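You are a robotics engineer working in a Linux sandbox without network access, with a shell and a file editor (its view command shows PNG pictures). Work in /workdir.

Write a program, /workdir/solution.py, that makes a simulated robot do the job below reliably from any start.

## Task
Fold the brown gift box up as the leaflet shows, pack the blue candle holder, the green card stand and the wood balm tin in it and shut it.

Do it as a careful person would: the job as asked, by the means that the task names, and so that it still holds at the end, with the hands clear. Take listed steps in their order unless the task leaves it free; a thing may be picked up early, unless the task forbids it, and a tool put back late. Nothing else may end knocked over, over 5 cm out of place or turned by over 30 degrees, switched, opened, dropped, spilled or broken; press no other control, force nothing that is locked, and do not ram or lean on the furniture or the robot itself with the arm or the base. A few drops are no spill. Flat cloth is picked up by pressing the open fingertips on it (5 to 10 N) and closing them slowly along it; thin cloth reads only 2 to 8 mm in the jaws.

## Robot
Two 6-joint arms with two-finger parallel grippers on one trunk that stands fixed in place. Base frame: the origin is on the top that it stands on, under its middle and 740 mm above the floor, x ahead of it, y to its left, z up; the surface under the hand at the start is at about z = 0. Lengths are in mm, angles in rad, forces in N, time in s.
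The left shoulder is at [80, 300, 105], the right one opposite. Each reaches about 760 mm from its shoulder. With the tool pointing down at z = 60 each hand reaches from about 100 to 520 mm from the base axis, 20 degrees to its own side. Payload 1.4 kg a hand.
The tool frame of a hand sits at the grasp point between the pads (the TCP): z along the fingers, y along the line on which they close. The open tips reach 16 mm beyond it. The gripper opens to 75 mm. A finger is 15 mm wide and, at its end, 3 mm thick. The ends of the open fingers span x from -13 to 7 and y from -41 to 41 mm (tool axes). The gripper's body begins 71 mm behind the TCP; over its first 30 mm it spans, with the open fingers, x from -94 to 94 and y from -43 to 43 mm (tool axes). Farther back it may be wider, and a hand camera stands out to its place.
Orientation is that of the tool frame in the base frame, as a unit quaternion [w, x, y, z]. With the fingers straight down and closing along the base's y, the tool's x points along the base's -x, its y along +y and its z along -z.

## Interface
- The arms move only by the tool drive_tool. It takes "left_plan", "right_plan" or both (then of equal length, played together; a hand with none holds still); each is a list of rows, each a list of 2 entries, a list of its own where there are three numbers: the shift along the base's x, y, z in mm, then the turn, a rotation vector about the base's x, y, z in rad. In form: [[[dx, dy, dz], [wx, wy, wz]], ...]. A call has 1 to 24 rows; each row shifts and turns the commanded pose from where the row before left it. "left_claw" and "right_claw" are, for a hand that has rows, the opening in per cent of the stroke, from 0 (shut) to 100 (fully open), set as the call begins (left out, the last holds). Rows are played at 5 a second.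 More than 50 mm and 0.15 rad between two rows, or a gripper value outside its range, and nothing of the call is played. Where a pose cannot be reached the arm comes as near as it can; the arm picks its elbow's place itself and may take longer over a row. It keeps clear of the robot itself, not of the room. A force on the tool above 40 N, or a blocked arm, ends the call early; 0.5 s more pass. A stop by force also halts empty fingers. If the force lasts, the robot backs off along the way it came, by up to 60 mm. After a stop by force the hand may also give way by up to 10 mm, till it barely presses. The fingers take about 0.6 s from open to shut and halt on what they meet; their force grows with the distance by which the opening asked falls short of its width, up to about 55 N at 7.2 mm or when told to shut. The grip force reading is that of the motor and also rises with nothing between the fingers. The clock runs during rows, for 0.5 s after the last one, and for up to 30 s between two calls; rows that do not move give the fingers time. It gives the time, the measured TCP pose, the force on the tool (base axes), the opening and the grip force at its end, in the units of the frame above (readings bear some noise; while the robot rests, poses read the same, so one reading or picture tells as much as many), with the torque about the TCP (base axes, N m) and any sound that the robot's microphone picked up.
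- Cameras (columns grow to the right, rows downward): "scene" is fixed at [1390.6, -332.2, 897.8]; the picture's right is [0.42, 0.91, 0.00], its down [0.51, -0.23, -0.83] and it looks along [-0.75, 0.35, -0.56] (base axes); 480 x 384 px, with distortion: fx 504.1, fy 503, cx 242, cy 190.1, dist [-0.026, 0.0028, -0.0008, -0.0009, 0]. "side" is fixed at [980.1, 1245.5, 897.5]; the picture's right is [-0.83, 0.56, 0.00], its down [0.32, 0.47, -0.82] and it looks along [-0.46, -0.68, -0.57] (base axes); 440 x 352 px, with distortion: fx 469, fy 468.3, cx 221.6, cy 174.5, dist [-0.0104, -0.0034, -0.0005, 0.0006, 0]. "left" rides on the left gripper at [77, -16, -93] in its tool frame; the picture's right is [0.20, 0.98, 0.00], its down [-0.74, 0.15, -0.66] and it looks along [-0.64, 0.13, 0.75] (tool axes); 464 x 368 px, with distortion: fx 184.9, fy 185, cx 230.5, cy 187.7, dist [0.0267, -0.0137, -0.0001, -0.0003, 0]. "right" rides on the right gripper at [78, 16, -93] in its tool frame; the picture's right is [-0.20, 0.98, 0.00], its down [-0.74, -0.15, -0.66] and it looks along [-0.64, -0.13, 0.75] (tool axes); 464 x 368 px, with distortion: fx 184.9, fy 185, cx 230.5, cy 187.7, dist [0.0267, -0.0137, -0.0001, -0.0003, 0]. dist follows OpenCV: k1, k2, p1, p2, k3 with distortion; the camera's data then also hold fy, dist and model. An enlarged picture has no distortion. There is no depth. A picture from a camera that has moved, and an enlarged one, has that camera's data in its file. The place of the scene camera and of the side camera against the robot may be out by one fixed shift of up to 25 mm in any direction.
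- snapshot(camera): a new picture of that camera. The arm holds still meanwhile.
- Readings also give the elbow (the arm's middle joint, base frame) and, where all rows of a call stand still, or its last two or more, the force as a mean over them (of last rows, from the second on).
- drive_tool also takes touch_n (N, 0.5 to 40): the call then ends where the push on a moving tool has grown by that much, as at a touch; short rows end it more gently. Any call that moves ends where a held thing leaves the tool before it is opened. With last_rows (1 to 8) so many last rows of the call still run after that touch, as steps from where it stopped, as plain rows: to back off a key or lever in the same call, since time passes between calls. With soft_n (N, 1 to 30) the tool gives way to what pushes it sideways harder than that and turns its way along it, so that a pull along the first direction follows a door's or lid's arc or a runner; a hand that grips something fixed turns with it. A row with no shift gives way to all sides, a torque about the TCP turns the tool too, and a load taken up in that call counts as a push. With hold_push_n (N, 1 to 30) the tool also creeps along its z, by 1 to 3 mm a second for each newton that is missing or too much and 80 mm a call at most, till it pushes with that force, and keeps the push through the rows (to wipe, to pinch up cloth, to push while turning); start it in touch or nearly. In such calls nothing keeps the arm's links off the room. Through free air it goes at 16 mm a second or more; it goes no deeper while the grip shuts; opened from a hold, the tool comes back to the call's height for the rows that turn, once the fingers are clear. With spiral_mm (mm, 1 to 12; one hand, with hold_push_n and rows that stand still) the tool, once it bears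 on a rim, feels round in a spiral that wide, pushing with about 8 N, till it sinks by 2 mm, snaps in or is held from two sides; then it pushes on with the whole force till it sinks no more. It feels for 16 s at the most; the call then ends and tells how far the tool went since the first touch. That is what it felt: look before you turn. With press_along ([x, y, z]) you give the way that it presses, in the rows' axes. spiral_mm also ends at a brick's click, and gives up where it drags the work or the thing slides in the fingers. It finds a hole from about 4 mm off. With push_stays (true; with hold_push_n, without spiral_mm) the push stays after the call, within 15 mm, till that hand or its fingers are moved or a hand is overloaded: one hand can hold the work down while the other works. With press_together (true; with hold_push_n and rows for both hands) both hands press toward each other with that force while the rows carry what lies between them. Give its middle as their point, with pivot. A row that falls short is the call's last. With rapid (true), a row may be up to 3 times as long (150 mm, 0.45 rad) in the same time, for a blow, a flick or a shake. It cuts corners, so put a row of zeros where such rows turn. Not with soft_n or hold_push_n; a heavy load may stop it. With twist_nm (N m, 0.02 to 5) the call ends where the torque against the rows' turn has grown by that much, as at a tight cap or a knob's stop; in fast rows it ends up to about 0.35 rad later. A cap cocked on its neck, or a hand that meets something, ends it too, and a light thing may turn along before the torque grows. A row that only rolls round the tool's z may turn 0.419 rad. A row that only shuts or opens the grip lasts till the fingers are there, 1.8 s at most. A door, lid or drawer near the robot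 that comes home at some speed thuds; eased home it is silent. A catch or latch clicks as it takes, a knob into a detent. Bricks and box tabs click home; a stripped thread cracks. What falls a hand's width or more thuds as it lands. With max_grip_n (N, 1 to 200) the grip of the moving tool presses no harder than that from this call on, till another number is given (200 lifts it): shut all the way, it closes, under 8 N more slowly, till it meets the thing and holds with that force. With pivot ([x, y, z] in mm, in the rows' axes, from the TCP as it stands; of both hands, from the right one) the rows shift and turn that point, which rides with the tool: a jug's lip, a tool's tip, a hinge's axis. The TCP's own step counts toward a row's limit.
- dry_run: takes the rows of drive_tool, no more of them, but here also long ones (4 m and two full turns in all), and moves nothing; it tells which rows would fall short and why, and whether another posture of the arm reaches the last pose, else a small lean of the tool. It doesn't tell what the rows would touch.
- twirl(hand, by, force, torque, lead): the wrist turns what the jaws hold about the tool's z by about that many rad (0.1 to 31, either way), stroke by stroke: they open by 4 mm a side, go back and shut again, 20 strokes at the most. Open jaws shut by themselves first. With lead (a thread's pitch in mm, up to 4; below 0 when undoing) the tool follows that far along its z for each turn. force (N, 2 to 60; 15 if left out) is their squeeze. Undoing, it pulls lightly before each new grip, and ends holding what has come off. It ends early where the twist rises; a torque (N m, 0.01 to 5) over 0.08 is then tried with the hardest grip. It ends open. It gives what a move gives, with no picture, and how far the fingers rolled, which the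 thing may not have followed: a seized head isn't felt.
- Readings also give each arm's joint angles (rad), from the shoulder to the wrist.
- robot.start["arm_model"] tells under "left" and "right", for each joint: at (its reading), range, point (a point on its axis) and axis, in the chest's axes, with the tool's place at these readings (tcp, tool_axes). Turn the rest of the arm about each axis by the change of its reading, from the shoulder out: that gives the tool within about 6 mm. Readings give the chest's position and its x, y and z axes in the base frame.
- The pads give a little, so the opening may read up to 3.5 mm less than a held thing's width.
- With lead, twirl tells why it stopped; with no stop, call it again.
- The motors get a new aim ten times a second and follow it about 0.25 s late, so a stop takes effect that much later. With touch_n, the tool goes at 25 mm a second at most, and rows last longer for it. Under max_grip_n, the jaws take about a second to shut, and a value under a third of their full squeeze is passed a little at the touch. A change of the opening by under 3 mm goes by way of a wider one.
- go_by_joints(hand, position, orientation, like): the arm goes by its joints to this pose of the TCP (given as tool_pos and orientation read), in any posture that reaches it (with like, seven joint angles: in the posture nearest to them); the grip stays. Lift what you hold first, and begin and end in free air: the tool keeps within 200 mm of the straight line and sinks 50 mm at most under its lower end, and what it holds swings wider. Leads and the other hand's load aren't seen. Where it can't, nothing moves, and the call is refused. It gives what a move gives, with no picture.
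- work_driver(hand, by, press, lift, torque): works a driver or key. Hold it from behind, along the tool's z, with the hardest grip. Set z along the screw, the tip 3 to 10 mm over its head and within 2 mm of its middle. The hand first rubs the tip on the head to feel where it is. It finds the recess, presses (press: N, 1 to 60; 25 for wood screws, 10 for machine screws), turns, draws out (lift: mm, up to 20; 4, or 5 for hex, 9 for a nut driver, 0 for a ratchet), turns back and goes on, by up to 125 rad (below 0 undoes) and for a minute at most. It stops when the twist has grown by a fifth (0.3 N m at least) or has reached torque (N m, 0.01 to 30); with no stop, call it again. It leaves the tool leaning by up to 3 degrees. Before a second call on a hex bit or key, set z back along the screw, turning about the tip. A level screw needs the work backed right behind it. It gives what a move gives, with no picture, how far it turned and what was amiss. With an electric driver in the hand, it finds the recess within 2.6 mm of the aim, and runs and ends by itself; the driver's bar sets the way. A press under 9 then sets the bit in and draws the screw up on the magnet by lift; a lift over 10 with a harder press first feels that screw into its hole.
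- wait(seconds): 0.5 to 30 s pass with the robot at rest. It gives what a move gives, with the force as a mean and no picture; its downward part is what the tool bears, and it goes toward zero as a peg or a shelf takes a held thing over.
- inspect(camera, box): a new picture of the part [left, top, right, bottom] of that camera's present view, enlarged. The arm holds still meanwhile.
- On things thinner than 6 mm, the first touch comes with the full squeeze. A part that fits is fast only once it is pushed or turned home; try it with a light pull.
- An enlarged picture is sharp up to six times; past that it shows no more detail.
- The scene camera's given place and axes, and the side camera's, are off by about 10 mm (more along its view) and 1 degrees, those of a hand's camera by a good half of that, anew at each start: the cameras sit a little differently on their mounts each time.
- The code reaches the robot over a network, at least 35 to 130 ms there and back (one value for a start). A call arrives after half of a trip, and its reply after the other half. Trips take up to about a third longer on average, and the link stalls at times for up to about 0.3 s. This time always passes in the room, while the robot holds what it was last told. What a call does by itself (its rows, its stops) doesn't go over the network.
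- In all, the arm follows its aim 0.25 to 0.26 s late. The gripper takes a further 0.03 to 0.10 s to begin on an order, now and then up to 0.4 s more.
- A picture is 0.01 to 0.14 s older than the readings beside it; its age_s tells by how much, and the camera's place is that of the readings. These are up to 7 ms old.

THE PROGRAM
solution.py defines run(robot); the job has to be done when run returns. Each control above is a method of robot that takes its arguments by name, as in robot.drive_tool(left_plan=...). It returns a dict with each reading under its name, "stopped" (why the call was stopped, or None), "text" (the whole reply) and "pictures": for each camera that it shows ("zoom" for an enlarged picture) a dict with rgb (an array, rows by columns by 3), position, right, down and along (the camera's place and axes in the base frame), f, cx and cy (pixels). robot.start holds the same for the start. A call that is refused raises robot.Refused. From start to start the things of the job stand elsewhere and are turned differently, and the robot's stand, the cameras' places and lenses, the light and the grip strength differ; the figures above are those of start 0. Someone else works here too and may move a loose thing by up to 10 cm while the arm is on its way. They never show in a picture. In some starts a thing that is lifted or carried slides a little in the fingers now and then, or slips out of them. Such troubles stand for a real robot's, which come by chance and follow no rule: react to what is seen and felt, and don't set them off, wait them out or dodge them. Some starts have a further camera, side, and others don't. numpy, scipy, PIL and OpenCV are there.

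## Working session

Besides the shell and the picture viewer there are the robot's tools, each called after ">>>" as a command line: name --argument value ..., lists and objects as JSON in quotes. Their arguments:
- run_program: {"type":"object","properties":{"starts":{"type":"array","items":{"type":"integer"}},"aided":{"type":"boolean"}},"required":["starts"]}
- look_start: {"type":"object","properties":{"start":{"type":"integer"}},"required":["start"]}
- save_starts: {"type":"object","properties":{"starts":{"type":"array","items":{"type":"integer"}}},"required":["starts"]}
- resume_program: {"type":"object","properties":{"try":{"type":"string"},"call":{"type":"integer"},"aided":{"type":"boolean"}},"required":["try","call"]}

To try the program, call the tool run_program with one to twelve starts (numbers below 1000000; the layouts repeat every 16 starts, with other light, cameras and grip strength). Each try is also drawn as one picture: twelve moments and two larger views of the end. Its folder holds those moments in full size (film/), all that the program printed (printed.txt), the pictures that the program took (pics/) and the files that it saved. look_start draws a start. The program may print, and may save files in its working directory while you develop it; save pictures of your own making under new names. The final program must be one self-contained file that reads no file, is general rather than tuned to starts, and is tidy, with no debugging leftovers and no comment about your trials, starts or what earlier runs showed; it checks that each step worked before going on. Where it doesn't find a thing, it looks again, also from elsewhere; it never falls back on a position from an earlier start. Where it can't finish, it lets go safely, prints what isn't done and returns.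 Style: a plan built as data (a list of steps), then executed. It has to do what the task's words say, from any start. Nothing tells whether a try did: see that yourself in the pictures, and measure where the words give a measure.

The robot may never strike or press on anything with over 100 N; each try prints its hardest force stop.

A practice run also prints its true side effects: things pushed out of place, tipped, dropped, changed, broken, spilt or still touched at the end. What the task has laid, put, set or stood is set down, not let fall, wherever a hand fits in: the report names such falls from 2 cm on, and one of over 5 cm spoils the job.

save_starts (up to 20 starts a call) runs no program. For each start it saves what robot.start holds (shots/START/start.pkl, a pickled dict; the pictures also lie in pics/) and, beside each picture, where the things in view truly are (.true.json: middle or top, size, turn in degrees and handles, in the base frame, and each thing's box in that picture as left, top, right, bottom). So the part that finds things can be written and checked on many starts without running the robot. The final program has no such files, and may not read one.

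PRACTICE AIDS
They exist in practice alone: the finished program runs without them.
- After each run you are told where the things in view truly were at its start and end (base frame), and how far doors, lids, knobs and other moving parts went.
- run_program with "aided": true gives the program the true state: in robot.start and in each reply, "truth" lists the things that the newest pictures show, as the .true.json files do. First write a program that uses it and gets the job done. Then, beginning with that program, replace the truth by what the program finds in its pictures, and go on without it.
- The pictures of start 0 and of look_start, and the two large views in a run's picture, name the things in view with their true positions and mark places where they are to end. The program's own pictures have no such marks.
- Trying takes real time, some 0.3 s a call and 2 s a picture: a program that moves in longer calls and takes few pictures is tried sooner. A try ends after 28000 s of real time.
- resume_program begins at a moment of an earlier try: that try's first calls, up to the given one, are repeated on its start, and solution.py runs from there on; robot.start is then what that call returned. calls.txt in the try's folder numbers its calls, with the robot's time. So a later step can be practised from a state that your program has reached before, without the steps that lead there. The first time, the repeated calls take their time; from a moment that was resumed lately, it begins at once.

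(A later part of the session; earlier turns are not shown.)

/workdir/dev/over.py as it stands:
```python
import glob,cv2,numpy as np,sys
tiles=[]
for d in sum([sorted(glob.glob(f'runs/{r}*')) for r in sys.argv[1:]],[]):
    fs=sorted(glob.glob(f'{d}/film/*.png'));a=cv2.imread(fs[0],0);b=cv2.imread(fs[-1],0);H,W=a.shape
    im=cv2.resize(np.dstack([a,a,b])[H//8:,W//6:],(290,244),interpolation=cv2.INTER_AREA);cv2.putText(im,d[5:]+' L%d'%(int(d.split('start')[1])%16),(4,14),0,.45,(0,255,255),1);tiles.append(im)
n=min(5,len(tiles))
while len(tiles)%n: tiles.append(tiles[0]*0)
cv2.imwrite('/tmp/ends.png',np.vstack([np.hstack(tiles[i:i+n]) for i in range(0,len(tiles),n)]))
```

>>> run_program --starts '[233,235,231,234,224,237,259,241]' --aided true

```text
start 233: the program ran to its end; ended at 1378 s after 893 calls; force stops 2, the hardest at 40 N; side effects: none; picture: runs/086_start233/film.png
truly, at the start (base frame, mm): brown gift box middle [350.0, 282.0, 2.0], turned 101.0 degrees; blue candle holder middle [333.0, -25.0, 14.0], turned 96.0 degrees; brown gift box inside top [349.0, 282.0, 3.0], turned 101.0 degrees; green card stand middle [417.0, -16.0, 14.0], turned 96.0 degrees; wood balm tin middle [502.0, -8.0, 14.0], turned 96.0 degrees; folded green t-shirt middle [455.0, -245.0, 31.0], turned 91.0 degrees; brown gift box front wall middle [455.0, 302.0, 2.0], turned to -0.0 degrees (shut 90.0, open 0.0); folded green t-shirt middle [445.0, -249.0, 10.0], turned 89.0 degrees; brown gift box wall top middle [482.0, 307.0, 2.0], turned to -0.0 degrees (shut 90.0, open 0.0); brown gift box inner wall middle [509.0, 312.0, 2.0], turned to 0.0 degrees (shut 90.0, open 0.0); brown gift box right side middle [330.0, 391.0, 2.0], turned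 to 0.0 degrees (shut 90.0, open 0.0); brown gift box right front ear middle [435.0, 411.0, 2.0], turned to -0.0 degrees (shut 90.0, open 0.0); brown gift box left side middle [371.0, 173.0, 2.0], turned to 0.0 degrees (shut 90.0, open 0.0); brown gift box left front ear middle [476.0, 193.0, 2.0], turned to -0.0 degrees (shut 90.0, open 0.0); brown gift box back wall middle [246.0, 262.0, 2.0], turned to -0.0 degrees (shut 90.0, open 0.0); blue t-shirt middle [208.0, -283.0, 31.0], its own corners (two of the hem, then the upper outer ends) [[285.0, -276.0, 1.0], [213.0, -286.0, 1.0], [157.0, -182.0, 1.0], [262.0, -358.0, 1.0]], the middle of its top edge [123.0, -259.0, 5.0], 20% lying open
truly, at the end (base frame, mm): brown gift box middle [328.0, 218.0, 2.0], turned -81.0 degrees; blue candle holder middle [305.0, 180.0, 13.0], turned 129.0 degrees; brown gift box inside top [330.0, 219.0, 3.0], turned -81.0 degrees; green card stand middle [320.0, 255.0, 13.0], turned -172.0 degrees; wood balm tin middle [372.0, 190.0, 13.0], turned 137.0 degrees; blue t-shirt middle [208.0, -283.0, 31.0], its own corners (two of the hem, then the upper outer ends) [[285.0, -276.0, 1.0], [213.0, -286.0, 1.0], [157.0, -182.0, 1.0], [262.0, -358.0, 1.0]], the middle of its top edge [123.0, -259.0, 5.0], 20% lying open; folded green t-shirt middle [455.0, -245.0, 31.0], turned 91.0 degrees; folded green t-shirt middle [445.0, -249.0, 10.0], turned 89.0 degrees; brown gift box left back ear middle [396.0, 290.0, 26.0], turned to 89.5 degrees (shut 90.0, open 0.0); brown gift box left lid wing middle [318.0, 301.0, 31.0], turned to 87.7 degrees (shut 90.0, open 0.0); brown gift box left side middle [314.0, 304.0, 26.0], turned to 89.2 degrees (shut 90.0, open 0.0); brown gift box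 back wall middle [409.0, 232.0, 26.0], turned to 88.5 degrees (shut 90.0, open 0.0); brown gift box lid middle [334.0, 219.0, 50.0], turned to 92.1 degrees (shut 90.0, open 0.0); box leaflet middle [196.0, 638.0, 133.0], turned 98.0 degrees; brown gift box left front ear middle [241.0, 262.0, 26.0], turned to 89.6 degrees (shut 90.0, open 0.0); brown gift box right back ear middle [415.0, 173.0, 26.0], turned to 89.5 degrees (shut 90.0, open 0.0)
truly, parts that move: brown gift box front wall turns from 90 (shut) to 0 (open) degrees: -0 at the start, -2.8 to 90.6 on the way, 89.4 at the end; brown gift box wall top turns from 90 (shut) to 0 (open) degrees: -0 at the start, -0.2 to 98.3 on the way, 89.5 at the end; brown gift box inner wall turns from 90 (shut) to 0 (open) degrees: 0 at the start, -0.1 to 109.1 on the way, 89.7 at the end; brown gift box right side turns from 90 (shut) to 0 (open) degrees: 0 at the start, 0 to 149.3 on the way, 89.2 at the end; brown gift box right front ear turns from 90 (shut) to 0 (open) degrees: -0 at the start, -27.1 to 159.5 on the way, 89.6 at the end; brown gift box left side turns from 90 (shut) to 0 (open) degrees: 0 at the start, 0 to 148.8 on the way, 89.2 at the end; brown gift box left front ear turns from 90 (shut) to 0 (open) degrees: -0 at the start, -25.3 to 163.5 on the way, 89.6 at the end; brown gift box back wall turns from 90 (shut) to 0 (open) degrees: -0 at the start, -1.5 to 90.5 on the way, 88.5 at the end

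start 235: the program ran to its end; ended at 1469 s after 942 calls; force stops 2, the hardest at 40 N; side effects: none; picture: runs/086_start235/film.png
truly, at the start (base frame, mm): brown gift box middle [450.0, 256.0, 2.0], turned 110.0 degrees; blue candle holder middle [275.0, -37.0, 14.0], turned 97.0 degrees; brown gift box inside top [449.0, 255.0, 3.0], turned 110.0 degrees; green card stand middle [360.0, -27.0, 14.0], turned 97.0 degrees; wood balm tin middle [444.0, -16.0, 14.0], turned 97.0 degrees; folded green t-shirt middle [455.0, -245.0, 31.0], turned 91.0 degrees; brown gift box right side middle [412.0, 360.0, 2.0], turned to 0.0 degrees (shut 90.0, open 0.0); folded green t-shirt middle [445.0, -249.0, 10.0], turned 89.0 degrees; brown gift box right back ear middle [313.0, 324.0, 2.0], turned to 0.0 degrees (shut 90.0, open 0.0); brown gift box back wall middle [350.0, 219.0, 2.0], turned to -0.0 degrees (shut 90.0, open 0.0); brown gift box front wall middle [550.0, 292.0, 2.0], turned to -0.0 degrees (shut 90.0, open 0.0); brown gift box right front ear middle [513.0, 397.0, 2.0], turned to -0.0 degrees (shut 90.0, open 0.0); brown gift box left side middle [488.0, 151.0, 2.0], turned to 0.0 degrees (shut 90.0, open 0.0); brown gift box wall top middle [576.0, 302.0, 2.0], turned to -0.0 degrees (shut 90.0, open 0.0); blue t-shirt middle [208.0, -283.0, 31.0], its own corners (two of the hem, then the upper outer ends) [[285.0, -276.0, 1.0], [213.0, -286.0, 1.0], [157.0, -182.0, 1.0], [262.0, -358.0, 1.0]], the middle of its top edge [123.0, -259.0, 5.0], 20% lying open; brown gift box right lid wing middle [218.0, 279.0, 2.0], turned to 0.0 degrees (shut 90.0, open 0.0)
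truly, at the end (base frame, mm): brown gift box middle [327.0, 225.0, 2.0], turned -85.0 degrees; brown gift box inside top [329.0, 225.0, 3.0], turned -85.0 degrees; green card stand middle [322.0, 261.0, 13.0], turned -172.0 degrees; wood balm tin middle [369.0, 195.0, 13.0], turned 148.0 degrees; blue t-shirt middle [208.0, -283.0, 31.0], its own corners (two of the hem, then the upper outer ends) [[285.0, -276.0, 1.0], [213.0, -286.0, 1.0], [157.0, -182.0, 1.0], [262.0, -358.0, 1.0]], the middle of its top edge [123.0, -259.0, 5.0], 20% lying open; folded green t-shirt middle [455.0, -245.0, 31.0], turned 91.0 degrees; folded green t-shirt middle [445.0, -249.0, 10.0], turned 89.0 degrees; brown gift box left back ear middle [399.0, 291.0, 26.0], turned to 90.0 degrees (shut 90.0, open 0.0); brown gift box left side middle [319.0, 311.0, 26.0], turned to 89.2 degrees (shut 90.0, open 0.0); brown gift box back wall middle [408.0, 233.0, 26.0], turned to 90.5 degrees (shut 90.0, open 0.0); box leaflet middle [175.0, 601.0, 133.0], turned 95.0 degrees; brown gift box lid middle [332.0, 225.0, 50.0], turned to 90.1 degrees (shut 90.0, open 0.0); brown gift box left front ear middle [244.0, 275.0, 26.0], turned to 89.6 degrees (shut 90.0, open 0.0); grey order tray middle [360.0, -27.0, 6.0], turned 97.0 degrees; brown gift box right back ear middle [411.0, 173.0, 26.0], turned to 90.0 degrees (shut 90.0, open 0.0); brown gift box wall top middle [249.0, 217.0, 51.0], turned to 89.0 degrees (shut 90.0, open 0.0)
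truly, parts that move: brown gift box right side turns from 90 (shut) to 0 (open) degrees: 0 at the start, 0 to 149.6 on the way, 89.2 at the end; brown gift box right back ear turns from 90 (shut) to 0 (open) degrees: 0 at the start, -27.8 to 172 on the way, 90 at the end; brown gift box back wall turns from 90 (shut) to 0 (open) degrees: -0 at the start, -1.3 to 90.5 on the way, 90.5 at the end; brown gift box front wall turns from 90 (shut) to 0 (open) degrees: -0 at the start, -3.8 to 90.6 on the way, 89.4 at the end; brown gift box right front ear turns from 90 (shut) to 0 (open) degrees: -0 at the start, -27.7 to 157.5 on the way, 89.6 at the end; brown gift box left side turns from 90 (shut) to 0 (open) degrees: 0 at the start, 0 to 149.1 on the way, 89.2 at the end; brown gift box wall top turns from 90 (shut) to 0 (open) degrees: -0 at the start, -0.2 to 98.4 on the way, 89 at the end; brown gift box right lid wing turns from 90 (shut) to 0 (open) degrees: 0 at the start, 0 to 172 on the way, 96.2 at the end

start 231: the program ran to its end; ended at 1412 s after 893 calls; force stops 0; side effects: none; picture: runs/086_start231/film.png
truly, at the start (base frame, mm): brown gift box middle [322.0, 235.0, 2.0], turned 97.0 degrees; blue candle holder middle [290.0, -27.0, 14.0], turned 91.0 degrees; brown gift box inside top [320.0, 234.0, 3.0], turned 97.0 degrees; green card stand middle [375.0, -25.0, 14.0], turned 91.0 degrees; wood balm tin middle [460.0, -24.0, 14.0], turned 91.0 degrees; folded green t-shirt middle [455.0, -245.0, 31.0], turned 91.0 degrees; folded green t-shirt middle [445.0, -249.0, 10.0], turned 89.0 degrees; brown gift box front wall middle [427.0, 248.0, 2.0], turned to -0.0 degrees (shut 90.0, open 0.0); brown gift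 box right front ear middle [414.0, 358.0, 2.0], turned to -0.0 degrees (shut 90.0, open 0.0); brown gift box wall top middle [455.0, 252.0, 2.0], turned to -0.0 degrees (shut 90.0, open 0.0); brown gift box inner wall middle [482.0, 255.0, 2.0], turned to 0.0 degrees (shut 90.0, open 0.0); brown gift box right side middle [308.0, 345.0, 2.0], turned to 0.0 degrees (shut 90.0, open 0.0); blue t-shirt middle [208.0, -283.0, 31.0], its own corners (two of the hem, then the upper outer ends) [[285.0, -276.0, 1.0], [213.0, -286.0, 1.0], [157.0, -182.0, 1.0], [262.0, -358.0, 1.0]], the middle of its top edge [123.0, -259.0, 5.0], 20% lying open; brown gift box left front ear middle [443.0, 138.0, 2.0], turned to -0.0 degrees (shut 90.0, open 0.0); brown gift box left side middle [336.0, 124.0, 2.0], turned to 0.0 degrees (shut 90.0, open 0.0); brown gift box back wall middle [217.0, 221.0, 2.0], turned to -0.0 degrees (shut 90.0, open 0.0)
truly, at the end (base frame, mm): brown gift box middle [312.0, 215.0, 2.0], turned -90.0 degrees; brown gift box inside top [313.0, 215.0, 3.0], turned -90.0 degrees; green card stand middle [311.0, 250.0, 13.0], turned -180.0 degrees; wood balm tin middle [353.0, 181.0, 13.0], turned 123.0 degrees; blue t-shirt middle [208.0, -283.0, 31.0], its own corners (two of the hem, then the upper outer ends) [[285.0, -276.0, 1.0], [213.0, -286.0, 1.0], [157.0, -182.0, 1.0], [262.0, -358.0, 1.0]], the middle of its top edge [123.0, -259.0, 5.0], 20% lying open; folded green t-shirt middle [455.0, -245.0, 31.0], turned 91.0 degrees; folded green t-shirt middle [445.0, -249.0, 10.0], turned 89.0 degrees; brown gift box left back ear middle [389.0, 274.0, 26.0], turned to 90.3 degrees (shut 90.0, open 0.0); brown gift box left lid wing middle [315.0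, 297.0, 30.0], turned to 87.8 degrees (shut 90.0, open 0.0); brown gift box left side middle [311.0, 301.0, 26.0], turned to 89.4 degrees (shut 90.0, open 0.0); box leaflet middle [203.0, 612.0, 133.0], turned 87.0 degrees; brown gift box back wall middle [394.0, 215.0, 26.0], turned to 88.1 degrees (shut 90.0, open 0.0); brown gift box lid middle [318.0, 215.0, 49.0], turned to 93.0 degrees (shut 90.0, open 0.0); brown gift box left front ear middle [233.0, 272.0, 26.0], turned to 89.6 degrees (shut 90.0, open 0.0); grey order tray middle [375.0, -25.0, 6.0], turned 91.0 degrees; brown gift box wall top middle [233.0, 214.0, 51.0], turned to 89.4 degrees (shut 90.0, open 0.0)
truly, parts that move: brown gift box front wall turns from 90 (shut) to 0 (open) degrees: -0 at the start, -1.9 to 90.6 on the way, 89.4 at the end; brown gift box right front ear turns from 90 (shut) to 0 (open) degrees: -0 at the start, -28 to 159.9 on the way, 89.6 at the end; brown gift box wall top turns from 90 (shut) to 0 (open) degrees: -0 at the start, -0.2 to 97.5 on the way, 89.4 at the end; brown gift box inner wall turns from 90 (shut) to 0 (open) degrees: 0 at the start, -0.1 to 108.6 on the way, 89.7 at the end; brown gift box right side turns from 90 (shut) to 0 (open) degrees: 0 at the start, 0 to 150 on the way, 89.4 at the end; brown gift box left front ear turns from 90 (shut) to 0 (open) degrees: -0 at the start, -26.3 to 162.8 on the way, 89.6 at the end; brown gift box left side turns from 90 (shut) to 0 (open) degrees: 0 at the start, 0 to 149.2 on the way, 89.4 at the end; brown gift box back wall turns from 90 (shut) to 0 (open) degrees: -0 at the start, -1.2 to 90.5 on the way, 88.1 at the end

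start 234: the program ran to its end; ended at 284 s after 209 calls; force stops 0; side effects: none; picture: runs/086_start234/film.png
truly, at the start (base frame, mm): brown gift box middle [354.0, 273.0, 2.0], turned 94.0 degrees; blue candle holder middle [254.0, -18.0, 14.0], turned 83.0 degrees; brown gift box inside top [352.0, 273.0, 3.0], turned 94.0 degrees; green card stand middle [338.0, -29.0, 14.0], turned 83.0 degrees; wood balm tin middle [422.0, -40.0, 14.0], turned 83.0 degrees; folded green t-shirt middle [455.0, -245.0, 31.0], turned 91.0 degrees; brown gift box front wall middle [460.0, 280.0, 2.0], turned to -0.0 degrees (shut 90.0, open 0.0); folded green t-shirt middle [445.0, -249.0, 10.0], turned 89.0 degrees; brown gift box wall top middle [488.0, 281.0, 2.0], turned to -0.0 degrees (shut 90.0, open 0.0); brown gift box right side middle [347.0, 384.0, 2.0], turned to 0.0 degrees (shut 90.0, open 0.0); brown gift box right front ear middle [454.0, 391.0, 2.0], turned to -0.0 degrees (shut 90.0, open 0.0); brown gift box inner wall middle [515.0, 283.0, 2.0], turned to 0.0 degrees (shut 90.0, open 0.0); brown gift box left side middle [361.0, 162.0, 2.0], turned to 0.0 degrees (shut 90.0, open 0.0); brown gift box left front ear middle [468.0, 169.0, 2.0], turned to -0.0 degrees (shut 90.0, open 0.0); brown gift box back wall middle [248.0, 266.0, 2.0], turned to -0.0 degrees (shut 90.0, open 0.0); brown gift box right back ear middle [241.0, 377.0, 2.0], turned to 0.0 degrees (shut 90.0, open 0.0)
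truly, at the end (base frame, mm): brown gift box middle [351.0, 269.0, 2.0], turned 96.0 degrees; blue candle holder middle [254.0, -18.0, 14.0], turned 83.0 degrees; brown gift box inside top [349.0, 269.0, 3.0], turned 96.0 degrees; green card stand middle [338.0, -29.0, 14.0], turned 83.0 degrees; wood balm tin middle [422.0, -40.0, 14.0], turned 83.0 degrees; brown gift box right front ear middle [446.0, 391.0, 2.0], turned to 0.3 degrees (shut 90.0, open 0.0); folded green t-shirt middle [455.0, -245.0, 31.0], turned 91.0 degrees; blue t-shirt middle [208.0, -283.0, 31.0], its own corners (two of the hem, then the upper outer ends) [[285.0, -276.0, 1.0], [213.0, -286.0, 1.0], [157.0, -182.0, 1.0], [262.0, -358.0, 1.0]], the middle of its top edge [123.0, -259.0, 5.0], 20% lying open; folded green t-shirt middle [445.0, -249.0, 10.0], turned 89.0 degrees; brown gift box right side middle [339.0, 379.0, 2.0], turned to 0.2 degrees (shut 90.0, open 0.0); brown gift box front wall middle [457.0, 280.0, 2.0], turned to 0.1 degrees (shut 90.0, open 0.0); brown gift box wall top middle [484.0, 283.0, 2.0], turned to -0.0 degrees (shut 90.0, open 0.0); brown gift box inner wall middle [512.0, 286.0, 2.0], turned to -0.0 degrees (shut 90.0, open 0.0); brown gift box right back ear middle [234.0, 368.0, 2.0], turned to 0.1 degrees (shut 90.0, open 0.0); grey order tray middle [338.0, -29.0, 6.0], turned 83.0 degrees; box leaflet middle [156.0, 630.0, 133.0], turned 108.0 degrees
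truly, parts that move: brown gift box front wall turns from 90 (shut) to 0 (open) degrees: -0 at the start, -0 to 0.6 on the way, 0.1 at the end; brown gift box wall top turns from 90 (shut) to 0 (open) degrees: -0 at the start, -0 to -0 on the way, -0 at the end; brown gift box right side turns from 90 (shut) to 0 (open) degrees: 0 at the start, 0 to 0.2 on the way, 0.2 at the end; brown gift box right front ear turns from 90 (shut) to 0 (open) degrees: -0 at the start, -0 to 0.3 on the way, 0.3 at the end; brown gift box inner wall turns from 90 (shut) to 0 (open) degrees: 0 at the start, 0 to 0 on the way, -0 at the end; brown gift box left side turns from 90 (shut) to 0 (open) degrees: 0 at the start, 0 to 104.2 on the way, 66.7 at the end; brown gift box left front ear turns from 90 (shut) to 0 (open) degrees: -0 at the start, -0.5 to 0.4 on the way, -0.5 at the end; brown gift box back wall turns from 90 (shut) to 0 (open) degrees: -0 at the start, -0 to 0.2 on the way, -0 at the end

start 224: the program ran to its end; ended at 1383 s after 896 calls; force stops 1, the hardest at 40 N; side effects: none; picture: runs/086_start224/film.png
truly, at the start (base frame, mm): brown gift box middle [383.0, 250.0, 2.0], turned 94.0 degrees; blue candle holder middle [334.0, -29.0, 14.0], turned 89.0 degrees; brown gift box inside top [381.0, 250.0, 3.0], turned 94.0 degrees; green card stand middle [419.0, -31.0, 14.0], turned 89.0 degrees; wood balm tin middle [504.0, -33.0, 14.0], turned 89.0 degrees; folded green t-shirt middle [455.0, -245.0, 31.0], turned 91.0 degrees; folded green t-shirt middle [445.0, -249.0, 10.0], turned 89.0 degrees; brown gift box right side middle [375.0, 361.0, 2.0], turned to 0.0 degrees (shut 90.0, open 0.0); brown gift box front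 wall middle [489.0, 258.0, 2.0], turned to -0.0 degrees (shut 90.0, open 0.0); brown gift box right front ear middle [482.0, 368.0, 2.0], turned to -0.0 degrees (shut 90.0, open 0.0); brown gift box wall top middle [517.0, 260.0, 2.0], turned to -0.0 degrees (shut 90.0, open 0.0); brown gift box back wall middle [277.0, 243.0, 2.0], turned to -0.0 degrees (shut 90.0, open 0.0); brown gift box right back ear middle [270.0, 353.0, 2.0], turned to 0.0 degrees (shut 90.0, open 0.0); brown gift box inner wall middle [544.0, 261.0, 2.0], turned to 0.0 degrees (shut 90.0, open 0.0); brown gift box left side middle [391.0, 139.0, 2.0], turned to 0.0 degrees (shut 90.0, open 0.0); blue t-shirt middle [208.0, -283.0, 31.0], its own corners (two of the hem, then the upper outer ends) [[285.0, -276.0, 1.0], [213.0, -286.0, 1.0], [157.0, -182.0, 1.0], [262.0, -358.0, 1.0]], the middle of its top edge [123.0, -259.0, 5.0], 20% lying open
truly, at the end (base frame, mm): brown gift box middle [312.0, 225.0, 2.0], turned -83.0 degrees; blue candle holder middle [291.0, 187.0, 13.0], turned 125.0 degrees; brown gift box inside top [314.0, 225.0, 3.0], turned -83.0 degrees; green card stand middle [308.0, 260.0, 13.0], turned -173.0 degrees; wood balm tin middle [355.0, 196.0, 13.0], turned 126.0 degrees; blue t-shirt middle [208.0, -283.0, 31.0], its own corners (two of the hem, then the upper outer ends) [[285.0, -276.0, 1.0], [213.0, -286.0, 1.0], [157.0, -182.0, 1.0], [262.0, -358.0, 1.0]], the middle of its top edge [123.0, -259.0, 5.0], 20% lying open; folded green t-shirt middle [455.0, -245.0, 31.0], turned 91.0 degrees; folded green t-shirt middle [445.0, -249.0, 10.0], turned 89.0 degrees; brown gift box left back ear middle [382.0, 294.0, 26.0], turned to 90.1 degrees (shut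 90.0, open 0.0); brown gift box left lid wing middle [304.0, 308.0, 30.0], turned to 87.8 degrees (shut 90.0, open 0.0); brown gift box left side middle [301.0, 311.0, 26.0], turned to 89.3 degrees (shut 90.0, open 0.0); brown gift box back wall middle [393.0, 236.0, 26.0], turned to 90.2 degrees (shut 90.0, open 0.0); brown gift box lid middle [317.0, 226.0, 49.0], turned to 91.0 degrees (shut 90.0, open 0.0); box leaflet middle [148.0, 634.0, 133.0], turned 104.0 degrees; brown gift box left front ear middle [227.0, 272.0, 26.0], turned to 89.6 degrees (shut 90.0, open 0.0); grey order tray middle [419.0, -31.0, 6.0], turned 89.0 degrees
truly, parts that move: brown gift box right side turns from 90 (shut) to 0 (open) degrees: 0 at the start, 0 to 150.1 on the way, 89.3 at the end; brown gift box front wall turns from 90 (shut) to 0 (open) degrees: -0 at the start, -1.6 to 90.6 on the way, 89.4 at the end; brown gift box right front ear turns from 90 (shut) to 0 (open) degrees: -0 at the start, -28.1 to 159.2 on the way, 89.6 at the end; brown gift box wall top turns from 90 (shut) to 0 (open) degrees: -0 at the start, -0.2 to 98.2 on the way, 89.7 at the end; brown gift box back wall turns from 90 (shut) to 0 (open) degrees: -0 at the start, -1.4 to 90.5 on the way, 90.2 at the end; brown gift box right back ear turns from 90 (shut) to 0 (open) degrees: 0 at the start, -28.2 to 172 on the way, 90 at the end; brown gift box inner wall turns from 90 (shut) to 0 (open) degrees: 0 at the start, -0.1 to 106.2 on the way, 89.5 at the end; brown gift box left side turns from 90 (shut) to 0 (open) degrees: 0 at the start, 0 to 148.5 on the way, 89.3 at the end

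start 237: the program ran to its end; ended at 1336 s after 860 calls; force stops 1, the hardest at 40 N; side effects: none; picture: runs/086_start237/film.png
truly, at the start (base frame, mm): brown gift box middle [448.0, 233.0, 2.0], turned 83.0 degrees; blue candle holder middle [328.0, -23.0, 14.0], turned 86.0 degrees; brown gift box inside top [446.0, 233.0, 3.0], turned 83.0 degrees; green card stand middle [413.0, -29.0, 14.0], turned 86.0 degrees; wood balm tin middle [498.0, -34.0, 14.0], turned 86.0 degrees; folded green t-shirt middle [455.0, -245.0, 31.0], turned 91.0 degrees; folded green t-shirt middle [445.0, -249.0, 10.0], turned 89.0 degrees; brown gift box right back ear middle [356.0, 355.0, 2.0], turned to 0.0 degrees (shut 90.0, open 0.0); brown gift box back wall middle [342.0, 245.0, 2.0], turned to -0.0 degrees (shut 90.0, open 0.0); brown gift box right side middle [461.0, 343.0, 2.0], turned to 0.0 degrees (shut 90.0, open 0.0); brown gift box right lid wing middle [251.0, 357.0, 2.0], turned to 0.0 degrees (shut 90.0, open 0.0); brown gift box lid middle [242.0, 256.0, 2.0], turned to 0.0 degrees (shut 90.0, open 0.0); brown gift box right front ear middle [567.0, 330.0, 2.0], turned to -0.0 degrees (shut 90.0, open 0.0); brown gift box front wall middle [554.0, 220.0, 2.0], turned to -0.0 degrees (shut 90.0, open 0.0); brown gift box left back ear middle [330.0, 134.0, 2.0], turned to 0.0 degrees (shut 90.0, open 0.0); brown gift box left side middle [435.0, 122.0, 2.0], turned to 0.0 degrees (shut 90.0, open 0.0)
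truly, at the end (base frame, mm): brown gift box middle [325.0, 226.0, 2.0], turned -83.0 degrees; brown gift box inside top [327.0, 227.0, 3.0], turned -83.0 degrees; green card stand middle [322.0, 261.0, 13.0], turned -173.0 degrees; wood balm tin middle [368.0, 197.0, 13.0], turned 139.0 degrees; folded green t-shirt middle [455.0, -245.0, 31.0], turned 91.0 degrees; blue t-shirt middle [208.0, -283.0, 31.0], its own corners (two of the hem, then the upper outer ends) [[285.0, -276.0, 1.0], [213.0, -286.0, 1.0], [157.0, -182.0, 1.0], [262.0, -358.0, 1.0]], the middle of its top edge [123.0, -259.0, 5.0], 20% lying open; folded green t-shirt middle [445.0, -249.0, 10.0], turned 89.0 degrees; brown gift box left lid wing middle [317.0, 309.0, 31.0], turned to 87.7 degrees (shut 90.0, open 0.0); brown gift box left side middle [315.0, 313.0, 26.0], turned to 89.2 degrees (shut 90.0, open 0.0); brown gift box back wall middle [406.0, 236.0, 26.0], turned to 90.5 degrees (shut 90.0, open 0.0); box leaflet middle [182.0, 634.0, 133.0], turned 96.0 degrees; brown gift box lid middle [330.0, 227.0, 50.0], turned to 90.0 degrees (shut 90.0, open 0.0); grey order tray middle [413.0, -29.0, 6.0], turned 86.0 degrees; brown gift box left front ear middle [241.0, 274.0, 26.0], turned to 89.6 degrees (shut 90.0, open 0.0); brown gift box right back ear middle [410.0, 176.0, 26.0], turned to 90.0 degrees (shut 90.0, open 0.0); brown gift box wall top middle [247.0, 217.0, 51.0], turned to 89.2 degrees (shut 90.0, open 0.0)
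truly, parts that move: brown gift box right back ear turns from 90 (shut) to 0 (open) degrees: 0 at the start, -27.6 to 172 on the way, 90 at the end; brown gift box back wall turns from 90 (shut) to 0 (open) degrees: -0 at the start, -1.4 to 90.5 on the way, 90.5 at the end; brown gift box right side turns from 90 (shut) to 0 (open) degrees: 0 at the start, 0 to 149.3 on the way, 89.2 at the end; brown gift box right lid wing turns from 90 (shut) to 0 (open) degrees: 0 at the start, 0 to 172 on the way, 93.8 at the end; brown gift box lid turns from 90 (shut) to 0 (open) degrees: 0 at the start, -1.8 to 90 on the way, 90 at the end; brown gift box right front ear turns from 90 (shut) to 0 (open) degrees: -0 at the start, -27.4 to 157.1 on the way, 89.6 at the end; brown gift box front wall turns from 90 (shut) to 0 (open) degrees: -0 at the start, -3.2 to 90.6 on the way, 89.4 at the end; brown gift box left back ear turns from 90 (shut) to 0 (open) degrees: 0 at the start, -26.8 to 172 on the way, 90 at the end

start 259: the program ran to its end; ended at 1442 s after 916 calls; force stops 0; side effects: none; picture: runs/086_start259/film.png
truly, at the start (base frame, mm): brown gift box middle [282.0, 260.0, 2.0], turned 96.0 degrees; blue candle holder middle [315.0, -10.0, 14.0], turned 86.0 degrees; brown gift box inside top [280.0, 260.0, 3.0], turned 96.0 degrees; green card stand middle [399.0, -16.0, 14.0], turned 86.0 degrees; wood balm tin middle [484.0, -22.0, 14.0], turned 86.0 degrees; folded green t-shirt middle [455.0, -245.0, 31.0], turned 91.0 degrees; brown gift box front wall middle [388.0, 270.0, 2.0], turned to -0.0 degrees (shut 90.0, open 0.0); brown gift box wall top middle [416.0, 273.0, 2.0], turned to 0.0 degrees (shut 90.0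, open 0.0); folded green t-shirt middle [445.0, -249.0, 10.0], turned 89.0 degrees; brown gift box inner wall middle [443.0, 276.0, 2.0], turned to 0.0 degrees (shut 90.0, open 0.0); brown gift box right front ear middle [378.0, 381.0, 2.0], turned to 0.0 degrees (shut 90.0, open 0.0); brown gift box left front ear middle [400.0, 160.0, 2.0], turned to 0.0 degrees (shut 90.0, open 0.0); brown gift box right side middle [271.0, 371.0, 2.0], turned to -0.0 degrees (shut 90.0, open 0.0); blue t-shirt middle [208.0, -283.0, 31.0], its own corners (two of the hem, then the upper outer ends) [[285.0, -276.0, 1.0], [213.0, -286.0, 1.0], [157.0, -182.0, 1.0], [262.0, -358.0, 1.0]], the middle of its top edge [123.0, -259.0, 5.0], 20% lying open; brown gift box left side middle [293.0, 149.0, 2.0], turned to 0.0 degrees (shut 90.0, open 0.0); brown gift box back wall middle [176.0, 249.0, 2.0], turned to 0.1 degrees (shut 90.0, open 0.0)
truly, at the end (base frame, mm): brown gift box middle [322.0, 223.0, 2.0], turned -83.0 degrees; blue candle holder middle [300.0, 183.0, 13.0], turned 125.0 degrees; brown gift box inside top [324.0, 223.0, 3.0], turned -83.0 degrees; green card stand middle [320.0, 257.0, 13.0], turned -170.0 degrees; wood balm tin middle [361.0, 197.0, 13.0], turned 123.0 degrees; blue t-shirt middle [208.0, -283.0, 31.0], its own corners (two of the hem, then the upper outer ends) [[285.0, -276.0, 1.0], [213.0, -286.0, 1.0], [157.0, -182.0, 1.0], [262.0, -358.0, 1.0]], the middle of its top edge [123.0, -259.0, 5.0], 20% lying open; folded green t-shirt middle [455.0, -245.0, 31.0], turned 91.0 degrees; folded green t-shirt middle [445.0, -249.0, 10.0], turned 89.0 degrees; brown gift box left back ear middle [392.0, 291.0, 26.0], turned to 90.1 degrees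 (shut 90.0, open 0.0); brown gift box left lid wing middle [315.0, 305.0, 30.0], turned to 87.8 degrees (shut 90.0, open 0.0); brown gift box left side middle [311.0, 309.0, 26.0], turned to 89.3 degrees (shut 90.0, open 0.0); box leaflet middle [197.0, 629.0, 133.0], turned 79.0 degrees; brown gift box back wall middle [403.0, 233.0, 26.0], turned to 89.0 degrees (shut 90.0, open 0.0); brown gift box lid middle [328.0, 224.0, 49.0], turned to 92.1 degrees (shut 90.0, open 0.0); brown gift box left front ear middle [237.0, 270.0, 26.0], turned to 89.6 degrees (shut 90.0, open 0.0); grey order tray middle [399.0, -16.0, 6.0], turned 86.0 degrees
truly, parts that move: brown gift box front wall turns from 90 (shut) to 0 (open) degrees: -0 at the start, -2 to 90.6 on the way, 89.4 at the end; brown gift box wall top turns from 90 (shut) to 0 (open) degrees: 0 at the start, -0.2 to 98.4 on the way, 89.1 at the end; brown gift box inner wall turns from 90 (shut) to 0 (open) degrees: 0 at the start, -0.1 to 108.1 on the way, 90 at the end; brown gift box right front ear turns from 90 (shut) to 0 (open) degrees: 0 at the start, -27.6 to 158.1 on the way, 89.6 at the end; brown gift box left front ear turns from 90 (shut) to 0 (open) degrees: 0 at the start, -25.2 to 163.4 on the way, 89.6 at the end; brown gift box right side turns from 90 (shut) to 0 (open) degrees: -0 at the start, -0 to 149.4 on the way, 89.3 at the end; brown gift box left side turns from 90 (shut) to 0 (open) degrees: 0 at the start, 0 to 148.9 on the way, 89.3 at the end; brown gift box back wall turns from 90 (shut) to 0 (open) degrees: 0.1 at the start, -3 to 90.5 on the way, 89 at the end

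start 241: the program ran to its end; ended at 1322 s after 850 calls; force stops 0; side effects: none; picture: runs/086_start241/film.png
truly, at the start (base frame, mm): brown gift box middle [344.0, 231.0, 2.0], turned 86.0 degrees; blue candle holder middle [379.0, -5.0, 14.0], turned -91.0 degrees; brown gift box inside top [342.0, 231.0, 3.0], turned 86.0 degrees; green card stand middle [294.0, -4.0, 14.0], turned -91.0 degrees; wood balm tin middle [209.0, -3.0, 14.0], turned -91.0 degrees; folded green t-shirt middle [455.0, -245.0, 31.0], turned 91.0 degrees; folded green t-shirt middle [445.0, -249.0, 10.0], turned 89.0 degrees; brown gift box right side middle [350.0, 342.0, 2.0], turned to 0.0 degrees (shut 90.0, open 0.0); brown gift box right front ear middle [458.0, 335.0, 2.0], turned to -0.0 degrees (shut 90.0, open 0.0); brown gift box front wall middle [450.0, 225.0, 2.0], turned to -0.0 degrees (shut 90.0, open 0.0); brown gift box wall top middle [477.0, 223.0, 2.0], turned to -0.0 degrees (shut 90.0, open 0.0); brown gift box inner wall middle [505.0, 221.0, 2.0], turned to 0.0 degrees (shut 90.0, open 0.0); brown gift box right back ear middle [245.0, 348.0, 2.0], turned to 0.0 degrees (shut 90.0, open 0.0); brown gift box back wall middle [238.0, 238.0, 2.0], turned to -0.0 degrees (shut 90.0, open 0.0); blue t-shirt middle [208.0, -283.0, 31.0], its own corners (two of the hem, then the upper outer ends) [[285.0, -276.0, 1.0], [213.0, -286.0, 1.0], [157.0, -182.0, 1.0], [262.0, -358.0, 1.0]], the middle of its top edge [123.0, -259.0, 5.0], 20% lying open; brown gift box left side middle [337.0, 120.0, 2.0], turned to 0.0 degrees (shut 90.0, open 0.0)
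truly, at the end (base frame, mm): brown gift box middle [322.0, 217.0, 2.0], turned -79.0 degrees; blue candle holder middle [300.0, 179.0, 13.0], turned -51.0 degrees; brown gift box inside top [324.0, 217.0, 3.0], turned -79.0 degrees; green card stand middle [317.0, 252.0, 13.0], turned 10.0 degrees; wood balm tin middle [370.0, 191.0, 13.0], turned -20.0 degrees; blue t-shirt middle [208.0, -283.0, 31.0], its own corners (two of the hem, then the upper outer ends) [[285.0, -276.0, 1.0], [213.0, -286.0, 1.0], [157.0, -182.0, 1.0], [262.0, -358.0, 1.0]], the middle of its top edge [123.0, -259.0, 5.0], 20% lying open; folded green t-shirt middle [455.0, -245.0, 31.0], turned 91.0 degrees; folded green t-shirt middle [445.0, -249.0, 10.0], turned 89.0 degrees; brown gift box left back ear middle [388.0, 290.0, 26.0], turned to 89.9 degrees (shut 90.0, open 0.0); brown gift box left lid wing middle [309.0, 298.0, 31.0], turned to 87.7 degrees (shut 90.0, open 0.0); brown gift box left side middle [306.0, 302.0, 26.0], turned to 89.2 degrees (shut 90.0, open 0.0); brown gift box back wall middle [403.0, 232.0, 26.0], turned to 90.1 degrees (shut 90.0, open 0.0); brown gift box lid middle [327.0, 218.0, 50.0], turned to 90.6 degrees (shut 90.0, open 0.0); box leaflet middle [145.0, 607.0, 133.0], turned 85.0 degrees; brown gift box left front ear middle [235.0, 259.0, 26.0], turned to 89.6 degrees (shut 90.0, open 0.0); grey order tray middle [294.0, -4.0, 6.0], turned -91.0 degrees
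truly, parts that move: brown gift box right side turns from 90 (shut) to 0 (open) degrees: 0 at the start, 0 to 149.2 on the way, 89.2 at the end; brown gift box right front ear turns from 90 (shut) to 0 (open) degrees: -0 at the start, -27.1 to 158.5 on the way, 89.6 at the end; brown gift box front wall turns from 90 (shut) to 0 (open) degrees: -0 at the start, -2.3 to 90.6 on the way, 89.4 at the end; brown gift box wall top turns from 90 (shut) to 0 (open) degrees: -0 at the start, -0.2 to 98.3 on the way, 88.7 at the end; brown gift box inner wall turns from 90 (shut) to 0 (open) degrees: 0 at the start, -0.1 to 109 on the way, 90.5 at the end; brown gift box right back ear turns from 90 (shut) to 0 (open) degrees: 0 at the start, -27.2 to 172 on the way, 89.9 at the end; brown gift box back wall turns from 90 (shut) to 0 (open) degrees: -0 at the start, -1.3 to 90.5 on the way, 90.1 at the end; brown gift box left side turns from 90 (shut) to 0 (open) degrees: 0 at the start, 0 to 149.4 on the way, 89.2 at the end
```

```bash
cd /workdir; ./e 086; cat runs/086_start234/out.txt; python3 dev/over.py 086
```

```text
== runs/086_start224 steps: 0 1x2 3 4x3 5 6 7 8 9 10 12 14 15 16 17x2 18x3 19x2 20 21 22 23 24 
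  !! 165 crease:1005 (left hand):  40 N 
  glance 814 0.66 212  ERR 2 -1 -0 {'w-': -9}
  glance 866 0.64 270  ERR -2 -1 -0 {'w+': 11}
24 bring n886 | 312 225 -173 back=90 be-=90 flap=89 lid=91 w+=95 w-=88 ERR -1 0 -0 {'flap': -10, 'w-': 15}
DONE
real 1253 cpu 73
== runs/086_start231 steps: 0 1x3 3 4x2 5 6 7 8 9 10 12 14 15 16 17x2 18x3 19x3 20 21 22 23 24 
23 pack n795 | 322 204 -174  ERR -1 -0 1 {'flap': -13}
  glance 824 0.72 321  ERR -1 0 1 {'flap': -8, 'w-': 15}
24 bring n883 | 312 215 -180 back=88 be-=90 flap=87 lid=93 w+=98 w-=88 ERR 2 -0 1 {'w-': 15}
DONE
real 1342 cpu 72
== runs/086_start233 steps: 0 1x3 3 4x2 5 6 7 8 9 10 12 14 15 16 17x3 18x2 19x3 20 21 22 23 24 
  !! 114 crease:1005 (left hand):  40 N 
  !! 508 crease:1005 (left hand):  40 N 
  sight 712 blue candle holder 1 331 -18 14 0.65 2 -1
  glance 811 0.68 237  ERR 4 -1 2 {'flap': -8}
  glance 824 0.64 314  ERR 2 1 2 {'flap': -8, 'w-': 15}
  glance 863 0.58 247  ERR -1 -3 1 {'w+': 8}
24 bring n883 | 328 218 -171 back=88 be-=90 flap=88 lid=92 w+=95 w-=88 ERR 0 0 1 {'w-': 15}
DONE
real 1312 cpu 74
== runs/086_start234 steps: 0 1x2 3x3 
  > turn the front to the right hand: the left hand does not reach there
  > turn the front to the right hand: the left hand does not reach there
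  > turn the front to the right hand: the left hand does not reach there
LEFT UNDONE turn the front to the right hand
real 242 cpu 22
== runs/086_start235 steps: 0 1x2 3 4x4 5 6 7 8 9 10 12 14 15 16 17x2 18x4 19x3 20 21 22 23 24 
  !! 151 bring:1067 release_wall:1034 left hand : row 1 (row 1: the arm can't take that pose from this
  > crease the second side: left hand out of reach
  !! 199 crease:1005 (left hand):  40 N 
  !! 582 crease:1005 (left hand):  40 N 
23 pack n844 | 338 209 -173  ERR -1 -1 0 {'flap': -13}
  glance 912 0.62 281  ERR -1 -1 -0 {'w+': 11}
  share 932 0.56 412  ERR 0 -1 1 {'w-': 20}
24 bring n932 | 327 225 -175 back=90 be-=90 flap=90 lid=90 w+=96 w-=88 ERR 0 -1 1 {'w-': 20}
DONE
real 1316 cpu 81
== runs/086_start237 steps: 0 1x2 3 4x2 5 6 7 8 9 10 12 14 15 16 17x2 18x3 19x2 20 21 22 23 24 
  !! 167 crease:1012 (left hand):  40 N 
4 crease n210 | 426 287 -105 s+=69 ERR -2 1 -1 {'s+': -7}
  glance 778 0.65 253  ERR 0 -1 -1 {'w+': 7}
  glance 791 0.64 336  ERR -1 0 1 {'w-': 15}
  glance 830 0.63 285  ERR -2 -2 -1 {'w+': 10}
24 bring n850 | 325 226 -173 back=90 be-=90 flap=90 lid=90 w+=94 w-=88 ERR -1 -1 -1 {'flap': -11, 'w-': 16}
DONE
real 1245 cpu 72
== runs/086_start241 steps: 0 1x2 3 4x2 5 6 7 8 9 10 12 14 15 16 17x2 18x3 19x3 20 21 22 23 24 
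  glance 768 0.71 264  ERR 2 -2 0 {'w+': 10}
  glance 820 0.64 270  ERR -1 -3 -0 {'w+': 10}
24 bring n840 | 322 217 -169 back=90 be-=90 flap=90 lid=91 w+=95 w-=88 ERR -1 -2 -1 {'flap': -20}
DONE
real 1214 cpu 74
== runs/086_start259 steps: 0 1x3 2 3 4x2 5 6 7 8 9 10 12 14 15 16 17x2 18x3 19x2 20 21 22 23 24 
  !! 188 bring:1067 release_wall:1034 left hand : row 1 (row 1: the arm can't take that pose from this
  > turn the front to the right hand: left hand out of reach
23 pack n818 | 335 209 -172  ERR -1 -1 0 {'flap': -13}
  glance 847 0.67 321  ERR 0 0 2 {'w-': 17}
  glance 852 0.67 333  ERR -0 -4 0 {}
  glance 886 0.60 261  ERR -2 -4 1 {'w+': 8}
24 bring n906 | 322 223 -173 back=89 be-=90 flap=88 lid=92 w+=96 w-=88 ERR -0 -1 0 {'w-': 16}
DONE
real 1586 cpu 73
gauge [-9.1 -0.3 -0.3]
0 find the blank n90 t122 c14 | 354 273 4 
  !! 99 crease:1013 stopped in row 1 (left hand): the held thing left the tool; the commanded pose is now the measured one
1 crease the first side n109 t150 c1 | 351 282 5 s-=24
1 crease the first side n127 t179 c1 | 351 269 6 s-=67
  > turn the front to the right hand: the left hand does not reach there
3 turn the front to the  n151 t210 c2 | 351 269 6 
  > turn the front to the right hand: the left hand does not reach there
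3 turn the front to the  n175 t241 c2 | 351 269 6 
  > turn the front to the right hand: the left hand does not reach there
3 turn the front to the  n199 t271 c2 | 351 269 6 
LEFT UNDONE turn the front to the right hand
real 242 cpu 22
```

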